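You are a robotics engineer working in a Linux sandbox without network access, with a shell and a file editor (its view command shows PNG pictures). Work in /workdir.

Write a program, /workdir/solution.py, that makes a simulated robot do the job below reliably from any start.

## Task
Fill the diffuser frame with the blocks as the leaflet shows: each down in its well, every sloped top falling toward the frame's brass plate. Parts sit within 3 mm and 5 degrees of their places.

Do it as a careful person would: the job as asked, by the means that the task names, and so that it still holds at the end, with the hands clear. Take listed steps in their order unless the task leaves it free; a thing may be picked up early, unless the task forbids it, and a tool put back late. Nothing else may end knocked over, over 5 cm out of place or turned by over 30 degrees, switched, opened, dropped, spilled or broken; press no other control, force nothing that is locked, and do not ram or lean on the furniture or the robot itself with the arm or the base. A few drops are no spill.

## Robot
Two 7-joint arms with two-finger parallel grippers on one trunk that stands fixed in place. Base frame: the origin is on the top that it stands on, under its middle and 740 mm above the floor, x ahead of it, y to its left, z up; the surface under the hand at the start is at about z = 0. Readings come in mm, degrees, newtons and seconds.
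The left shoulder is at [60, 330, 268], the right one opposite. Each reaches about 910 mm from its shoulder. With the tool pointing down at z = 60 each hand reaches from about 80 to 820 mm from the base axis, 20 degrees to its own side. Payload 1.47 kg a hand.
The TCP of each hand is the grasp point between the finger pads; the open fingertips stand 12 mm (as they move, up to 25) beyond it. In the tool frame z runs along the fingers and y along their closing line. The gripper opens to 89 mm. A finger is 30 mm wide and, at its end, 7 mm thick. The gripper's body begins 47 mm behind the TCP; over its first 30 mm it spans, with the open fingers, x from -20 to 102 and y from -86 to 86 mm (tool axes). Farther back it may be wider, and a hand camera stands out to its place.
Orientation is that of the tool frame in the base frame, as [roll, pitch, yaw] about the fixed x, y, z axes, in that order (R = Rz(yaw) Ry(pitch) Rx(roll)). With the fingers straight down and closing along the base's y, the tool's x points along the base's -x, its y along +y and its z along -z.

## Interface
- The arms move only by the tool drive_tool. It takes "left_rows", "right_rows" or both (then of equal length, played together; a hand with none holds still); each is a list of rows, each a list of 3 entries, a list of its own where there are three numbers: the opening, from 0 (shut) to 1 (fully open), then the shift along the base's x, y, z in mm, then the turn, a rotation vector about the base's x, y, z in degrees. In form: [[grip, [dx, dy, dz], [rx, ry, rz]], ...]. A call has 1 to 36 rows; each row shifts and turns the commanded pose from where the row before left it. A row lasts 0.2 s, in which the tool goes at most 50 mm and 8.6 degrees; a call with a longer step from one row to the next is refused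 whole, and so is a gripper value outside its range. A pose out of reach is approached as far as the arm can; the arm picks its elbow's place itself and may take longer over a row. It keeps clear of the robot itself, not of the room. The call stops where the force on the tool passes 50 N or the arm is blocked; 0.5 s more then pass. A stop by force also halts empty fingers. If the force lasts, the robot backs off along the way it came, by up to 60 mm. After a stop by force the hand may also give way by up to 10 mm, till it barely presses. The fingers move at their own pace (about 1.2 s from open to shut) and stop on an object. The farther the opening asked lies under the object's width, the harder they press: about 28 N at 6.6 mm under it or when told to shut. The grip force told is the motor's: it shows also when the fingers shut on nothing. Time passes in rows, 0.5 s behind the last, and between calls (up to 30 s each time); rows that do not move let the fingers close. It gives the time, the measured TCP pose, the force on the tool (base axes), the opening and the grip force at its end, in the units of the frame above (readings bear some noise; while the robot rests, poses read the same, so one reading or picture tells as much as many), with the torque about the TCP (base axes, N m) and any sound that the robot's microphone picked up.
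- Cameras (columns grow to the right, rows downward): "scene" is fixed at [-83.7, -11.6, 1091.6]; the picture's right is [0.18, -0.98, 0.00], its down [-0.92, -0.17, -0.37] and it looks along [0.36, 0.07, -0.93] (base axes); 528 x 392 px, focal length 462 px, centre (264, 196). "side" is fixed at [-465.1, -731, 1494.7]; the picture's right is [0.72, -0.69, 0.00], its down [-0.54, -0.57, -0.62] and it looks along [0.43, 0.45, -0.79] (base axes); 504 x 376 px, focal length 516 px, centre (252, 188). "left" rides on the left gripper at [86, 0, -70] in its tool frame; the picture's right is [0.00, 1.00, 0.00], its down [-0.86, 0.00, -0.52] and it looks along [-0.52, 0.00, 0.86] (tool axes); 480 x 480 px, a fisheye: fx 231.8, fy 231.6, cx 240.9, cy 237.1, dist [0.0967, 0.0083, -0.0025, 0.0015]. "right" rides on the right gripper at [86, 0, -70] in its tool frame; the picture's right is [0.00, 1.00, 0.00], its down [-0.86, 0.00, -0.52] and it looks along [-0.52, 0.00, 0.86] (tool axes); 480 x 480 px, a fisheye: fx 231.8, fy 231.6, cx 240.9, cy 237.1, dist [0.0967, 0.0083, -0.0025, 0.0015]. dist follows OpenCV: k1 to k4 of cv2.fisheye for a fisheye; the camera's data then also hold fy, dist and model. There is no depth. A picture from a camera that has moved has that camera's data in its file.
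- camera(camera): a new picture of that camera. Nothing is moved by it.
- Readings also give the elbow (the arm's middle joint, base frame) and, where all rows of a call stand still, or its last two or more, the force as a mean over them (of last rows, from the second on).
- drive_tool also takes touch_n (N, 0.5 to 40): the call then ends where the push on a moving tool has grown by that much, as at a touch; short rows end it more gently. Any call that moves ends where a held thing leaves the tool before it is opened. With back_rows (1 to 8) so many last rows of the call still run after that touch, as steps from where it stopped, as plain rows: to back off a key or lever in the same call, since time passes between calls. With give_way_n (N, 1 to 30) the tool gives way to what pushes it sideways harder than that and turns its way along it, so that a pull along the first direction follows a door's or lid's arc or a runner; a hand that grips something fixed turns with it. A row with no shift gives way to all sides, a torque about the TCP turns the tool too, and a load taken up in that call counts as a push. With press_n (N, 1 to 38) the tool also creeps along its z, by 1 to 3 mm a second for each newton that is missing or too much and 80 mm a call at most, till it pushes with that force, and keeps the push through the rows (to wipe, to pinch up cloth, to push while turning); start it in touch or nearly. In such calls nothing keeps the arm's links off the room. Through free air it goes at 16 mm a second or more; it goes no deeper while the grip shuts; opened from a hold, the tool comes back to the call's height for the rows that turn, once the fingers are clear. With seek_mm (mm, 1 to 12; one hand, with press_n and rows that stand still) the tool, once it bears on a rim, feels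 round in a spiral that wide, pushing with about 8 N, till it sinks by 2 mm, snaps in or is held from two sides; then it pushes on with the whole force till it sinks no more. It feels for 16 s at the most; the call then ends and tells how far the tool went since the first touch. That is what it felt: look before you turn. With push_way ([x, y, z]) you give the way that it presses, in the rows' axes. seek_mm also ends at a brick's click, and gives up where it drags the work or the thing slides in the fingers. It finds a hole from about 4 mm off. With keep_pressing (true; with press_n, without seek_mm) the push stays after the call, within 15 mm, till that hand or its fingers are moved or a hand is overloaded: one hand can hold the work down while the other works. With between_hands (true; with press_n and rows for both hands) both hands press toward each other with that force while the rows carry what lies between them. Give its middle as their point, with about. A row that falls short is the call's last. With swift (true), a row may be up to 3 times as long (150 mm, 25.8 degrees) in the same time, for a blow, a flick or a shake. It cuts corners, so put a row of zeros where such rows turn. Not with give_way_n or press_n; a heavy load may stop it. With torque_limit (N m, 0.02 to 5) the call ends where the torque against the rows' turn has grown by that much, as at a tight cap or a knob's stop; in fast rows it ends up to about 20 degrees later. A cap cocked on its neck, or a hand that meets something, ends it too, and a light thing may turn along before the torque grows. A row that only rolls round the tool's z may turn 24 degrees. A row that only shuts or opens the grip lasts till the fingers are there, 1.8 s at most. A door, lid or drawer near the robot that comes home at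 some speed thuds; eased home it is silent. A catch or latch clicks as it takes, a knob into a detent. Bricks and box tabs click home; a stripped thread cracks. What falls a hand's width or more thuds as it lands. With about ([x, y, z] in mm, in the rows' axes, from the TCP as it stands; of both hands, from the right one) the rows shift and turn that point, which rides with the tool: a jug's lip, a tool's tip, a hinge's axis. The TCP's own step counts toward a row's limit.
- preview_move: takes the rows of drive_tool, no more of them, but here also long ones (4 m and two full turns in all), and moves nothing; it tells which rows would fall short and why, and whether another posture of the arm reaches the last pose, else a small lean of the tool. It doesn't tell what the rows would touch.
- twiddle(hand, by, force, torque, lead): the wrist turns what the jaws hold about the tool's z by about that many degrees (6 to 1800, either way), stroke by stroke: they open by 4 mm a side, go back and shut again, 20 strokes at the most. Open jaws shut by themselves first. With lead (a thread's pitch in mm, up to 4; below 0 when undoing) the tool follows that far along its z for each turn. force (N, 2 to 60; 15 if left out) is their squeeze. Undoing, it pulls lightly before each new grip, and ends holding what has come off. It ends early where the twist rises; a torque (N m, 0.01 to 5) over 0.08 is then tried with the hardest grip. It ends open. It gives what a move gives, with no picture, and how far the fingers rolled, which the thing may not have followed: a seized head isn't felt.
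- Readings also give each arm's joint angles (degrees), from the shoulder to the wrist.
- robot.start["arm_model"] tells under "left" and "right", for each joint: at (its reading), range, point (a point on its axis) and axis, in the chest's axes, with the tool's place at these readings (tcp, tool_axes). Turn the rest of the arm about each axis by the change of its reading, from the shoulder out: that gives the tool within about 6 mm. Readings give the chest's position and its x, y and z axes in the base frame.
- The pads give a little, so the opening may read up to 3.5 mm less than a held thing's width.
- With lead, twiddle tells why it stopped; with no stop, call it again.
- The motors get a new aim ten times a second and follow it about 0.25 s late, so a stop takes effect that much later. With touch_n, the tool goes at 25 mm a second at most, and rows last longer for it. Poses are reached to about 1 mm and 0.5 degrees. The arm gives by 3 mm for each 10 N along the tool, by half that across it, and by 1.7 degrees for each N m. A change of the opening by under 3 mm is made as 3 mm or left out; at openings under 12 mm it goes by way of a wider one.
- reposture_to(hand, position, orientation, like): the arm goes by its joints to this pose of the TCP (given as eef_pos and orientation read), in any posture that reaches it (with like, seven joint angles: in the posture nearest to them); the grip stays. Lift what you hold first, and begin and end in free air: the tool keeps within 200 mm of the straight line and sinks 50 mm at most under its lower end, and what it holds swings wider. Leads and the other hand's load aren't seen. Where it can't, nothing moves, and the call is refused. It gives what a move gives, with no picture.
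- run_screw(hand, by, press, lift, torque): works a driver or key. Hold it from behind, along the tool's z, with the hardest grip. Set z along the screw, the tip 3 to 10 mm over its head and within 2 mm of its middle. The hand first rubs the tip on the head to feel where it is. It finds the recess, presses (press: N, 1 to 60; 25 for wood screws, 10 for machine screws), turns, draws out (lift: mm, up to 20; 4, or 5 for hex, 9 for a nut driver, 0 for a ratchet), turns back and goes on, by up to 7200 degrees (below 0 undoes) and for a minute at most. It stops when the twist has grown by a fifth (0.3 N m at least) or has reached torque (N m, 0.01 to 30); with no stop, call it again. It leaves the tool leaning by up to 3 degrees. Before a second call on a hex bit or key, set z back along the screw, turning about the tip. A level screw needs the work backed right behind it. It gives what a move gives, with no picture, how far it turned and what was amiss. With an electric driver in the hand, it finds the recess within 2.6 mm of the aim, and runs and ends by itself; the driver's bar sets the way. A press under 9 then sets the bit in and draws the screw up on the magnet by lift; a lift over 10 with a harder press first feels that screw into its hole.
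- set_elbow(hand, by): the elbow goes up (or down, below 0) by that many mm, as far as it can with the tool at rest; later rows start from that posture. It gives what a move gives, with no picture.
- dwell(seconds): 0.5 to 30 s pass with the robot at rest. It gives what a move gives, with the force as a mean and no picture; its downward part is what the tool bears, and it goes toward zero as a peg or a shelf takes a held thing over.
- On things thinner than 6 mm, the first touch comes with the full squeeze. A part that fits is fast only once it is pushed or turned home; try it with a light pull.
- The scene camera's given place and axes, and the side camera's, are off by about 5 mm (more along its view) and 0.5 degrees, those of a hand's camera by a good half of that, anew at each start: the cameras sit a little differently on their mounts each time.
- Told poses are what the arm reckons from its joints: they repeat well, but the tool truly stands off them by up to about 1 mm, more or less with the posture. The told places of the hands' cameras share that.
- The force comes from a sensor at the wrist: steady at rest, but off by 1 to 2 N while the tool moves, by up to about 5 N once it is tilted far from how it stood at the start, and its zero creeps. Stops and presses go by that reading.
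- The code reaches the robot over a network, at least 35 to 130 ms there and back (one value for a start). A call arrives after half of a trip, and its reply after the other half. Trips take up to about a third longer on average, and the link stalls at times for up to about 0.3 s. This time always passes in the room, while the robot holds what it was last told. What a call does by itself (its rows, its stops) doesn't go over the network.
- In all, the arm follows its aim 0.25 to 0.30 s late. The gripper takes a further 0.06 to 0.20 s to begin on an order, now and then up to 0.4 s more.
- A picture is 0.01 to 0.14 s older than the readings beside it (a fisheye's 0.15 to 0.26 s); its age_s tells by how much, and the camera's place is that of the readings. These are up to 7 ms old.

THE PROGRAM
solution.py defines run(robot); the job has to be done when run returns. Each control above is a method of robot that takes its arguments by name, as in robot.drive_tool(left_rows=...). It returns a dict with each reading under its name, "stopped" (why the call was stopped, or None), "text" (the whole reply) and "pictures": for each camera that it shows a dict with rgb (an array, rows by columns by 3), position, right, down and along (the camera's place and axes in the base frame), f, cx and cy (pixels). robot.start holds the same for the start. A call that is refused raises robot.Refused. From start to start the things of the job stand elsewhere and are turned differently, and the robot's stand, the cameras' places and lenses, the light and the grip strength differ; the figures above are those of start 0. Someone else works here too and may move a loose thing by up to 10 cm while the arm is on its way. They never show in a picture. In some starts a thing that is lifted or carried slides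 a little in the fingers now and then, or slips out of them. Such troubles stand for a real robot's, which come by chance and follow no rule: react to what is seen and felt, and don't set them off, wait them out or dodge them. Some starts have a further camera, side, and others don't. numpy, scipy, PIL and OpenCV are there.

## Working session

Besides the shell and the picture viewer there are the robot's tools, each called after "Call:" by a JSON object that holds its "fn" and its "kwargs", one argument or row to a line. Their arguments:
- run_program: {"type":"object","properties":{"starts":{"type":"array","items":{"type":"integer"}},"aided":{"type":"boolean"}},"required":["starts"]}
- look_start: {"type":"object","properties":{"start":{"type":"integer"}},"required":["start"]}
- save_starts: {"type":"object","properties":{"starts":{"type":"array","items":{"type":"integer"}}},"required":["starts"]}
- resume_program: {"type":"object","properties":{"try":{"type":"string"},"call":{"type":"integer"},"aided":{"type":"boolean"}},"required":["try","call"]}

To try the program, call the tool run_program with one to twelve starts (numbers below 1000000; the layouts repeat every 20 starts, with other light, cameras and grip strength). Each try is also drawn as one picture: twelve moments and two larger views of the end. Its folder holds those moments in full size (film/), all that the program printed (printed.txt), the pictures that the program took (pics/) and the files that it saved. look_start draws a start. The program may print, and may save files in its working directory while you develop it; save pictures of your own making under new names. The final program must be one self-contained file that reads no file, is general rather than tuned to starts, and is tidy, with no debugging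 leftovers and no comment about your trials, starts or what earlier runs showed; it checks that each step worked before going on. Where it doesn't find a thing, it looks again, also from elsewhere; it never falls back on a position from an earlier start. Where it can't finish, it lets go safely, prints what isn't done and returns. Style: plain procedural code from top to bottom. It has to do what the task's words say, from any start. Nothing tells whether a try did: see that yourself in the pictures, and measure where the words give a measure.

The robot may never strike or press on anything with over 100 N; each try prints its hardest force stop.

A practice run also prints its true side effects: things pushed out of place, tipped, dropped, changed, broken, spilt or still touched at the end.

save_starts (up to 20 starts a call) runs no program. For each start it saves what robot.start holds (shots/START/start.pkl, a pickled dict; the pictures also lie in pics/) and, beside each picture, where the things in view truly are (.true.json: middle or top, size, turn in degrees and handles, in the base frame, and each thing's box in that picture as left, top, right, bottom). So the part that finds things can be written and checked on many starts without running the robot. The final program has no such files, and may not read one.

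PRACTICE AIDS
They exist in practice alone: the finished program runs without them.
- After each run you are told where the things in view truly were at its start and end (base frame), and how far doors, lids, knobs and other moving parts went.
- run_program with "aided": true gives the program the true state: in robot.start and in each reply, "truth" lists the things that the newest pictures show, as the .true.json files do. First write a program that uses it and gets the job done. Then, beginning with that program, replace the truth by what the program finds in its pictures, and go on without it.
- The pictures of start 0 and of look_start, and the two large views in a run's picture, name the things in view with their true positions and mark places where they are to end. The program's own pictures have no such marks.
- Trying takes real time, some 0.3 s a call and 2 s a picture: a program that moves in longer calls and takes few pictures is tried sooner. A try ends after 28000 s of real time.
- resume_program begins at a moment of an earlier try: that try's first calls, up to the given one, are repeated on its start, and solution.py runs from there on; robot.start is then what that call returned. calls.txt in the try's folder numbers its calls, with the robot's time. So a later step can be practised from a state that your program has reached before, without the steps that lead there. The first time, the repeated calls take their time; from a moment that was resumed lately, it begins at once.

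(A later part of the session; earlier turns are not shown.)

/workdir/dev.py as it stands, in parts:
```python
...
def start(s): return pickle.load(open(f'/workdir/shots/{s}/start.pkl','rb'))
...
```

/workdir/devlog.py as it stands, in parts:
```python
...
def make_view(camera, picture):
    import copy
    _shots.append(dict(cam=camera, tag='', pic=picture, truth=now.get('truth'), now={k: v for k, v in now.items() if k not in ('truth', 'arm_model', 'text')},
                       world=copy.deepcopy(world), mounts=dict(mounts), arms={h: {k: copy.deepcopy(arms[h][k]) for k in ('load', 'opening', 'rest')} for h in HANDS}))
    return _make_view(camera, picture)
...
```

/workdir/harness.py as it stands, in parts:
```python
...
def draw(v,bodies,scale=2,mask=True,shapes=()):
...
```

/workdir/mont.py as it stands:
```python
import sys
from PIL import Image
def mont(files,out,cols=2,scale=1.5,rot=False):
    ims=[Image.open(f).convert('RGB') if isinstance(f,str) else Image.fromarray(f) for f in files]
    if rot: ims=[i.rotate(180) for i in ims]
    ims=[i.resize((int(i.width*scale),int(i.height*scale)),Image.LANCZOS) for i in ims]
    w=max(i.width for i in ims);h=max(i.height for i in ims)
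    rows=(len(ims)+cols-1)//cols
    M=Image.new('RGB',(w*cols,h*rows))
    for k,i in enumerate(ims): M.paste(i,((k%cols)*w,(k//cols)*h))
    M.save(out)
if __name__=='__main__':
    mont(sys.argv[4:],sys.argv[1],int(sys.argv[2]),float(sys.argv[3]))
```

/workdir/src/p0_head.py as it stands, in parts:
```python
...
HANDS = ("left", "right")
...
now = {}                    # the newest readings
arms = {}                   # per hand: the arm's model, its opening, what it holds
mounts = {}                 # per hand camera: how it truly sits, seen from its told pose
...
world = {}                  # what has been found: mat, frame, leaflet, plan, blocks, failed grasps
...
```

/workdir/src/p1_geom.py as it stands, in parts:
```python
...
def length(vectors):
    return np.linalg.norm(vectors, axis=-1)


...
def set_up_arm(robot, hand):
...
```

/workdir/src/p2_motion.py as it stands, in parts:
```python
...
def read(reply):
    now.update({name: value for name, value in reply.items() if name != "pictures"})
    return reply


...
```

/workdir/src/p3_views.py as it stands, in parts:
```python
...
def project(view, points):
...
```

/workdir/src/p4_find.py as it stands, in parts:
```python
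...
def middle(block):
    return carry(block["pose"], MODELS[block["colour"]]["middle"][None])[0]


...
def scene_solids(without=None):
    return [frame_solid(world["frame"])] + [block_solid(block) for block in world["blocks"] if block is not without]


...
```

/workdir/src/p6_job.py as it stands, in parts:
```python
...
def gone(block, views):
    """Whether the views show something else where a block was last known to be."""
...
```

```bash
cd /workdir; cut -c1-230 runs/009_start0/printed.txt | head -120
```

```text
[  60|  28] tour 13 views up to #16
[  60|  56] survey done #17 frame (378.6 101.9 8.1) yaw -90.0 tilt 0.1  | true [378.0, 102.0, 22.0] yaw -90.0 tilt 0 err [0.6, -0.1, 0.1] missing [0, 0, 0, 0] seated 0
        yellow (250.3 577.3 20.0) yaw 6.1 tilt 90.0
        blue (138.0 -148.7 20.0) yaw 71.9 tilt 90.0
[  60|  57] MOVE white right (368.8 -93.1 30.9) yaw 179.2 tilt 0.0 lean 0>0 across depth 25 open 60 cost -4.6 -> (2, 1)
[  94|  66]    refit #17 True white None (369.0 -93.5 28.0) yaw -179.9 tilt 90.0 score 0.62  | true [369.0, -93.0, 31.0] yaw -180.0 tilt 0 err [0.0, -0.5, -3.0]
[  94|  69] MOVE white left (368.5 297.0 30.9) yaw -174.2 tilt 0.0 lean 0>0 across depth 25 open 60 cost -4.6 -> (-2, -1)
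[ 105|  73]    refit #18 True white None (368.9 297.1 30.9) yaw -175.5 tilt 0.0 score 0.64  | true [369.0, 297.0, 31.0] yaw -175.0 tilt 0 err [-0.1, 0.1, -0.1]
[ 112|  76]    refit #19 True white None (368.9 297.4 30.9) yaw -175.4 tilt 0.0 score 0.68  | true [369.0, 297.0, 31.0] yaw -175.0 tilt 0 err [-0.1, 0.4, -0.1]
[ 123|  82]    grip #20 moved 9.1 [0.43, 0.62, 0.51] (334.4 192.7 168.8) yaw -90.2 tilt 1.9  | true [335.0, 192.0, 168.0] yaw -90.0 tilt 1 err [-0.6, 0.7, 0.8]
[ 123|  82]    frame moved 0.4 score 0.67 n 392 (378.4 102.0 8.4) yaw -90.1 tilt 0.1  | true [378.0, 102.0, 22.0] yaw -90.0 tilt 0 err [0.4, 0.1, 0.4]
[ 127|  85]    grip #21 moved 0.6 [0.62, 0.62, 0.51] (333.8 192.6 176.9) yaw -90.2 tilt 0.5  | true [334.0, 192.0, 176.0] yaw -90.0 tilt 1 err [-0.2, 0.6, 0.9]
[ 127|  85]    frame moved 0.2 score 0.70 n 376 (378.5 102.1 8.5) yaw -90.0 tilt 0.1  | true [378.0, 102.0, 22.0] yaw -90.0 tilt 0 err [0.5, 0.1, 0.5]
[ 133|  87]    drive off [-0.6, -0.2, 9.7] F [0.2, 0.1, -0.2] w 22.9 stopped in row 11 (left hand): the held thing left the tool; the commanded pose is now the
[ 137|  89] GET CLEAR left Trouble('the block slipped out of the left hand')
Looking again: the block slipped out of the left hand
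[ 184| 112] tour 12 views up to #34
[ 184| 131] survey done #35 frame (378.6 101.9 8.0) yaw -90.0 tilt 0.0  | true [378.0, 102.0, 22.0] yaw -90.0 tilt 0 err [0.6, -0.1, -0.0] missing [0, 0, 0, 0] seated 0
        red (368.7 -178.1 55.9) yaw 5.5 tilt 0.0
        white (273.5 -93.2 30.9) yaw -94.2 tilt 0.0
        red (464.3 -178.5 55.9) yaw -177.2 tilt 0.0
        yellow (369.1 382.2 43.4) yaw 89.4 tilt 0.0
        yellow (250.3 576.9 20.0) yaw 6.3 tilt 90.0
        blue (245.5 -308.1 68.4) yaw 30.9 tilt 0.0
        blue (464.0 382.5 68.4) yaw -6.1 tilt 0.0
        yellow (464.3 -93.5 43.4) yaw 2.7 tilt 0.0
        blue (137.6 -148.5 20.0) yaw 69.5 tilt 90.0
        white (273.4 297.1 30.9) yaw -173.9 tilt 0.0
        red (369.6 467.4 55.9) yaw -92.9 tilt 0.0
        yellow (369.4 -263.0 43.4) yaw -90.9 tilt 0.0
        white (273.9 382.5 30.9) yaw -92.7 tilt 0.0
        white (368.5 -93.3 30.9) yaw 179.4 tilt 0.0
        white (333.4 197.5 48.0) yaw -89.9 tilt 18.8
[ 184| 135] MOVE white left (333.4 197.5 48.0) yaw -89.9 tilt 18.8 lean 3>16 along depth 25 open 60 cost -3.2 -> (113.2 131.7 0.0) yaw -90.0 tilt 0.0
[ 216| 144]    refit #35 False white None (333.4 197.5 48.0) yaw -89.9 tilt 18.8 score 0.67  | true [334.0, 197.0, 48.0] yaw -90.0 tilt 20 err [-0.6, 0.5, -0.0]
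[ 216| 144] GET CLEAR left Trouble('the white block is not where it was')
Looking again: the white block is not where it was
[ 265| 167] tour 12 views up to #47
[ 265| 181] survey done #48 frame (378.6 101.8 8.0) yaw -90.0 tilt 0.0  | true [378.0, 102.0, 22.0] yaw -90.0 tilt 0 err [0.6, -0.2, 0.0] missing [0, 0, 0, 0] seated 0
        red (369.5 -178.2 55.9) yaw 5.2 tilt 0.0
        white (274.4 -93.3 30.9) yaw -93.9 tilt 0.0
        red (464.2 -178.0 55.9) yaw -177.2 tilt 0.0
        yellow (368.5 382.4 43.4) yaw 89.0 tilt 0.0
        yellow (250.0 577.2 20.0) yaw 6.2 tilt 90.0
        blue (245.3 -308.5 68.4) yaw 30.3 tilt 0.0
        blue (464.0 382.4 68.4) yaw -6.7 tilt 0.0
        yellow (463.9 -93.1 43.4) yaw 2.3 tilt 0.0
        blue (137.9 -148.4 20.0) yaw 81.9 tilt 90.0
        white (273.5 296.9 30.9) yaw -174.5 tilt 0.0
        red (369.1 467.7 55.9) yaw -94.4 tilt 0.0
        yellow (369.5 -263.0 43.4) yaw -89.4 tilt 0.0
        white (274.0 382.2 30.9) yaw -91.4 tilt 0.0
        white (368.5 -93.3 30.9) yaw 179.5 tilt 0.0
        white (333.7 197.4 48.3) yaw -89.1 tilt 19.1
[ 265| 184] MOVE white left (333.7 197.4 48.3) yaw -89.1 tilt 19.1 lean 3>16 along depth 25 open 60 cost -3.1 -> (158.2 26.7 0.0) yaw -45.0 tilt 0.0
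[ 289| 191]    refit #48 True white None (333.8 194.2 54.7) yaw -90.0 tilt 21.0 score 0.59  | true [334.0, 197.0, 48.0] yaw -90.0 tilt 20 err [-0.2, -2.8, 6.7]
[ 296| 194]    refit #49 True white None (333.8 196.4 50.0) yaw -89.9 tilt 19.4 score 0.64  | true [334.0, 197.0, 48.0] yaw -90.0 tilt 20 err [-0.2, -0.6, 2.0]
[ 308| 201]    grip #50 moved 2.0 [0.52, 0.52, 0.31] (157.4 28.1 176.3) yaw -45.0 tilt 0.5  | true [158.0, 28.0, 175.0] yaw -45.0 tilt 1 err [-0.6, 0.1, 1.3]
[ 316| 206]    grip #51 moved 0.7 [0.32, 0.32, 0.25] (158.2 26.6 44.5) yaw -45.1 tilt 0.6  | true [159.0, 26.0, 44.0] yaw -45.0 tilt 1 err [-0.8, 0.6, 0.5]
[ 321| 208]    drive off [0.4, -0.3, 1.8] F [-0.7, 0.3, 0.1] w 40.0 stopped in row 11 (left hand): the force on the tool changed by as much as was asked; the 
[ 326| 210]    refit #52 True white None (158.5 26.3 22.9) yaw -44.8 tilt 0.0 score 0.40  | true [159.0, 26.0, 23.0] yaw -45.0 tilt 0 err [-0.5, 0.3, -0.1]
[ 326| 212] MOVE white right (368.5 -93.3 30.9) yaw 179.5 tilt 0.0 lean 0>0 across depth 25 open 60 cost -4.6 -> (2, 1)
[ 335| 216]    refit #53 True white None (368.9 -93.5 28.0) yaw -180.0 tilt 90.0 score 0.63  | true [369.0, -93.0, 31.0] yaw -180.0 tilt 0 err [-0.1, -0.5, -3.0]
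[ 335| 219] MOVE white right (274.4 -93.3 30.9) yaw -93.9 tilt 0.0 lean 0>0 across depth 25 open 60 cost -4.5 -> (1, -1)
[ 344| 222]    refit #54 True white None (275.0 -93.0 30.9) yaw -93.7 tilt 0.0 score 0.63  | true [274.0, -93.0, 31.0] yaw -94.0 tilt 0 err [1.0, 0.0, -0.1]
[ 351| 225]    refit #55 True white None (275.0 -93.2 30.9) yaw -93.5 tilt 0.0 score 0.68  | true [274.0, -93.0, 31.0] yaw -94.0 tilt 0 err [1.0, -0.2, -0.1]
[ 362| 231]    grip #56 moved 1.2 [0.64, 0.64, 0.52] (334.4 55.3 177.5) yaw -90.0 tilt 0.2  | true [333.0, 56.0, 177.0] yaw -90.0 tilt 0 err [1.4, -0.7, 0.5]
[ 362| 231]    frame moved 0.8 score 0.68 n 392 (379.1 102.4 7.9) yaw -89.9 tilt 0.0  | true [378.0, 102.0, 22.0] yaw -90.0 tilt 0 err [1.1, 0.4, -0.1]
[ 371| 237]    grip #57 moved 1.0 [0.61, 0.62, 0.49] (334.2 58.2 64.9) yaw -89.5 tilt 0.4  | true [333.0, 58.0, 64.0] yaw -90.0 tilt 0 err [1.2, 0.2, 0.9]
[ 371| 237]    frame moved 0.6 score 0.53 n 300 (379.4 102.2 8.4) yaw -89.8 tilt 0.0  | true [378.0, 102.0, 22.0] yaw -90.0 tilt 0 err [1.4, 0.2, 0.4]
[ 375| 239]    drive off [0.9, 0.5, 3.1] F [-0.6, -0.8, 0.7] w 40.0 stopped in row 11 (right hand): the force on the tool changed by as much as was asked; the
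[ 380| 242]    refit #58 True white None (334.5 57.6 43.3) yaw -89.8 tilt 0.0 score 0.41  | true [333.0, 57.0, 43.0] yaw -90.0 tilt 0 err [1.5, 0.6, 0.3]
[ 380| 244] MOVE white left (273.5 296.9 30.9) yaw -174.5 tilt 0.0 lean 0>0 across depth 25 open 60 cost -4.6 -> (-2, -1)
[ 389| 248]    refit #59 True white None (274.0 297.0 30.9) yaw -174.8 tilt 0.0 score 0.73  | true [274.0, 297.0, 31.0] yaw -174.0 tilt 0 err [-0.0, -0.0, -0.1]
[ 396| 251]    refit #60 True white None (273.8 297.3 30.9) yaw -174.6 tilt 0.0 score 0.74  | true [274.0, 297.0, 31.0] yaw -174.0 tilt 0 err [-0.2, 0.3, -0.1]
[ 408| 257]    grip #61 moved 1.8 [0.68, 0.69, 0.55] (334.7 193.0 177.8) yaw -89.8 tilt 1.3  | true [335.0, 193.0, 177.0] yaw -90.0 tilt 0 err [-0.3, 0.0, 0.8]
[ 408| 257]    frame moved 0.8 score 0.69 n 378 (378.6 102.1 8.7) yaw -90.0 tilt 0.0  | true [378.0, 102.0, 22.0] yaw -90.0 tilt 0 err [0.6, 0.1, 0.7]
[ 415| 262]    grip #62 moved 0.6 [0.7, 0.71, 0.58] (333.8 193.6 67.1) yaw -89.9 tilt 0.4  | true [334.0, 193.0, 66.0] yaw -90.0 tilt 1 err [-0.2, 0.6, 1.1]
[ 415| 262]    frame moved 0.9 score 0.59 n 214 (377.8 102.3 8.7) yaw -90.1 tilt 0.0  | true [378.0, 102.0, 22.0] yaw -90.0 tilt 0 err [-0.2, 0.3, 0.7]
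[ 420| 264]    drive off [0.8, -0.1, 3.3] F [-0.1, 0.6, 0.9] w 40.0 stopped in row 11 (left hand): the force on the tool changed by as much as was asked; the 
[ 425| 267]    refit #63 True white None (333.4 192.3 43.6) yaw -90.4 tilt 0.0 score 0.57  | true [333.0, 192.0, 43.0] yaw -90.0 tilt 0 err [0.4, 0.3, 0.6]
[ 425| 269] MOVE white left (158.5 26.3 22.9) yaw -44.8 tilt 0.0 lean 0>0 across depth 25 open 60 cost -4.3 -> (0, 0)
[ 433| 273]    refit #64 True white None (158.4 26.6 22.9) yaw -45.0 tilt 0.0 score 0.40  | true [159.0, 26.0, 23.0] yaw -45.0 tilt 0 err [-0.6, 0.6, -0.1]
[ 440| 278]    refit #65 True white None (157.9 26.4 22.9) yaw -45.2 tilt 0.0 score 0.38  | true [159.0, 26.0, 23.0] yaw -45.0 tilt 0 err [-1.1, 0.4, -0.1]
[ 453| 285]    grip #66 moved 5.6 [0.55, 0.55, 0.43] (377.4 102.9 171.9) yaw -90.2 tilt 1.3  | true [378.0, 102.0, 171.0] yaw -90.0 tilt 2 err [-0.6, 0.9, 0.9]
[ 453| 285]    frame moved 0.6 score 0.72 n 258 (378.4 102.4 8.6) yaw -90.1 tilt 0.0  | true [378.0, 102.0, 22.0] yaw -90.0 tilt 0 err [0.4, 0.4, 0.6]
[ 460| 290]    grip #67 moved 0.6 [0.62, 0.64, 0.49] (377.9 102.4 65.6) yaw -90.1 tilt 0.2  | true [378.0, 102.0, 65.0] yaw -90.0 tilt 1 err [-0.1, 0.4, 0.6]
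[ 460| 290]    frame moved 0.4 score 0.68 n 274 (378.1 102.1 8.7) yaw -90.0 tilt 0.0  | true [378.0, 102.0, 22.0] yaw -90.0 tilt 0 err [0.1, 0.1, 0.7]
[ 465| 292]    drive off [0.1, 0.1, 1.2] F [2.7, -0.9, 2.0] w 40.0 None
[ 469| 295]    refit #68 False white None (378.1 102.1 43.6) yaw -90.0 tilt 0.0 score 0.45  | true [378.0, 102.0, 43.0] yaw -90.0 tilt 0 err [0.1, 0.1, 0.6]
[ 469| 295] GET CLEAR left Trouble('the white block did not stay where it was put')
Looking again: the white block did not stay where it was put
[ 517| 319] tour 12 views up to #80
[ 517| 337] survey done #81 frame (378.7 101.8 8.1) yaw -90.0 tilt 0.0  | true [378.0, 102.0, 22.0] yaw -90.0 tilt 0 err [0.7, -0.2, 0.1] missing [0, 0, 0, 0] seated 3
        red (369.1 -177.8 55.9) yaw 7.1 tilt 0.0
        red (464.1 -178.2 55.9) yaw -176.9 tilt 0.0
        yellow (368.5 382.3 43.4) yaw 89.4 tilt 0.0
        yellow (250.4 577.1 20.0) yaw 6.6 tilt 90.0
        blue (245.6 -308.0 68.4) yaw 31.0 tilt 0.0
        blue (464.0 382.2 68.4) yaw -5.7 tilt 0.0
        yellow (463.9 -93.2 43.4) yaw 2.4 tilt 0.0
        blue (137.7 -148.6 20.0) yaw 91.1 tilt 90.0
        red (368.4 467.2 55.9) yaw -93.4 tilt 0.0
        yellow (369.5 -262.7 43.4) yaw -90.6 tilt 0.0
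        white (274.2 381.9 30.9) yaw -91.9 tilt 0.0
        white (368.8 -93.3 30.9) yaw 179.2 tilt 0.0
[ 517| 338] MOVE white right (368.8 -93.3 30.9) yaw 179.2 tilt 0.0 lean 0>0 across depth 25 open 60 cost -4.6 -> (2, 1)
[ 542| 346]    refit #81 True white None (369.1 -93.7 28.0) yaw 179.9 tilt 90.0 score 0.65  | true [369.0, -93.0, 31.0] yaw -180.0 tilt 0 err [0.1, -0.7, -3.0]
[ 542| 346] MOVE white left (274.2 381.9 30.9) yaw -91.9 tilt 0.0 lean 0>0 across depth 25 open 60 cost -4.2 -> (-1, 1)
[ 549| 349]    refit #82 True white None (273.9 382.7 30.9) yaw -93.5 tilt 0.0 score 0.64  | true [274.0, 382.0, 31.0] yaw -93.0 tilt 0 err [-0.1, 0.7, -0.1]
[ 556| 353]    refit #83 True white None (273.3 382.8 30.9) yaw -93.3 tilt 0.0 score 0.64  | true [274.0, 382.0, 31.0] yaw -93.0 tilt 0 err [-0.7, 0.8, -0.1]
[ 568| 359]    grip #84 moved 2.1 [0.57, 0.57, 0.4] (424.8 148.0 178.0) yaw -90.3 tilt 1.2  | true [425.0, 148.0, 177.0] yaw -90.0 tilt 0 err [-0.2, 0.0, 1.0]
[ 568| 359]    frame moved 1.1 score 0.71 n 326 (378.8 102.4 9.0) yaw -90.0 tilt 0.0  | true [378.0, 102.0, 22.0] yaw -90.0 tilt 0 err [0.8, 0.4, 1.0]
[ 575| 364]    grip #85 moved 0.9 [0.63, 0.63, 0.51] (424.4 147.7 65.7) yaw -89.9 tilt 0.2  | true [424.0, 148.0, 65.0] yaw -90.0 tilt 1 err [0.4, -0.3, 0.7]
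[ 575| 364]    frame moved 0.8 score 0.78 n 296 (378.1 102.2 8.7) yaw -90.1 tilt 0.0  | true [378.0, 102.0, 22.0] yaw -90.0 tilt 0 err [0.1, 0.2, 0.7]
[ 580| 367]    drive off [1.0, -0.3, 3.4] F [0.2, 0.1, 0.4] w 40.0 stopped in row 11 (left hand): the force on the tool changed by as much as was asked; the 
[ 585| 370]    refit #86 True white None (420.8 147.0 48.6) yaw 89.9 tilt 87.7 score 0.57  | true [423.0, 147.0, 43.0] yaw -90.0 tilt 0 err [-2.2, 0.0, 5.6]
[ 585| 371] MOVE white left (420.8 147.0 48.6) yaw 89.9 tilt 87.7 lean 13>75 across depth 21 open 60 cost -2.2 -> (23.2 206.7 0.0) yaw -90.1 tilt 0.0
[ 590| 373]    refit #87 True white None (423.9 147.0 43.6) yaw -90.2 tilt 0.0 score 0.46  | true [423.0, 147.0, 43.0] yaw -90.0 tilt 0 err [0.9, 0.0, 0.6]
[ 590| 375] MOVE white left (423.9 147.0 43.6) yaw -90.2 tilt 0.0 lean 0>0 across depth 19 open 60 cost -3.9 -> (158.2 26.7 0.0) yaw -90.1 tilt 0.0
```

```bash
cd /workdir; cat >> harness.py <<'EOF'

import copy
_cache={}
def shots(run):
    if run not in _cache:
        _cache[run]=pickle.load(open(glob.glob(f'runs/{run}*/shots.pkl')[0],'rb'))
    return _cache[run]
def shot(run,k):
    S=shots(run); sh=S[k]
    if not arms or arms.get('_run')!=run and False: pass
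    if _cache.get('cur')!=run:
        s=int(glob.glob(f'runs/{run}*')[0].split('start')[1]); 
        robot=types.SimpleNamespace(start=dev.start(s%20)); now.clear(); read(robot.start)
        for h in HANDS: set_up_arm(robot,h)
        _cache['cur']=run
    now.update(sh['now']); world.clear(); world.update(copy.deepcopy(sh['world'])); mounts.clear(); mounts.update(sh['mounts'])
    for h in HANDS: arms[h].update(copy.deepcopy(sh['arms'][h]))
    pic=dict(sh['pic']); pic['rgb']=cv2.imdecode(pic['rgb'],1)
    v=make_view(sh['cam'],pic); v.update(rgb=pic['rgb'],truth=sh['truth'],k=k)
    return v
def crop(im,v,p,scale,r=70):
    c=project(v,np.array(p,float)[None])[0]*scale; x,y=int(c[0]),int(c[1]); R=int(r*scale)
    im=cv2.copyMakeBorder(im,R,R,R,R,cv2.BORDER_CONSTANT); return im[y:y+2*R,x:x+2*R]
def evim(v,kind,scale):
    e=np.uint8((v['evidence'][kind]+1)*127); return cv2.resize(np.dstack([e]*3),None,fx=scale,fy=scale,interpolation=cv2.INTER_NEAREST)
EOF
cat > t_dbg.py <<'EOF'
exec(open('harness.py').read())
ims=[]
for k,p in ((17,(369,-93,31)),(35,(334,197,48)),(68,(378,102,43)),(86,(423,147,43))):
    for j in range(max(4,k-6),k): shot('009',j)
    v=shot('009',k)
    b=min(world['blocks'],key=lambda b:length(middle(b)-p))
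    ims+= [crop(draw(v,[],3,False),v,p,3,55),crop(draw(v,[(b['colour'],b['pose'])],3,False,scene_solids(b)),v,p,3,55),crop(evim(v,'white',3),v,p,3,55)]
    print(k,gone(b,[v]),neutrals)
mont(ims,'/tmp/m.png',3,1)
EOF
python t_dbg.py
```

```text
17 False {'right': array([121.3, 118.3, 117.5], dtype=float32)}
35 False {'right': array([137.5, 130.7, 128.5], dtype=float32), 'left': array([116.3, 105.9, 101.8], dtype=float32)}
68 False {'right': array([137.5, 130.7, 128.5], dtype=float32), 'left': array([113. , 104.1, 100.8], dtype=float32)}
86 False {'right': array([131.4, 127.5, 127.4], dtype=float32), 'left': array([113.3, 103.9, 100. ], dtype=float32)}
```

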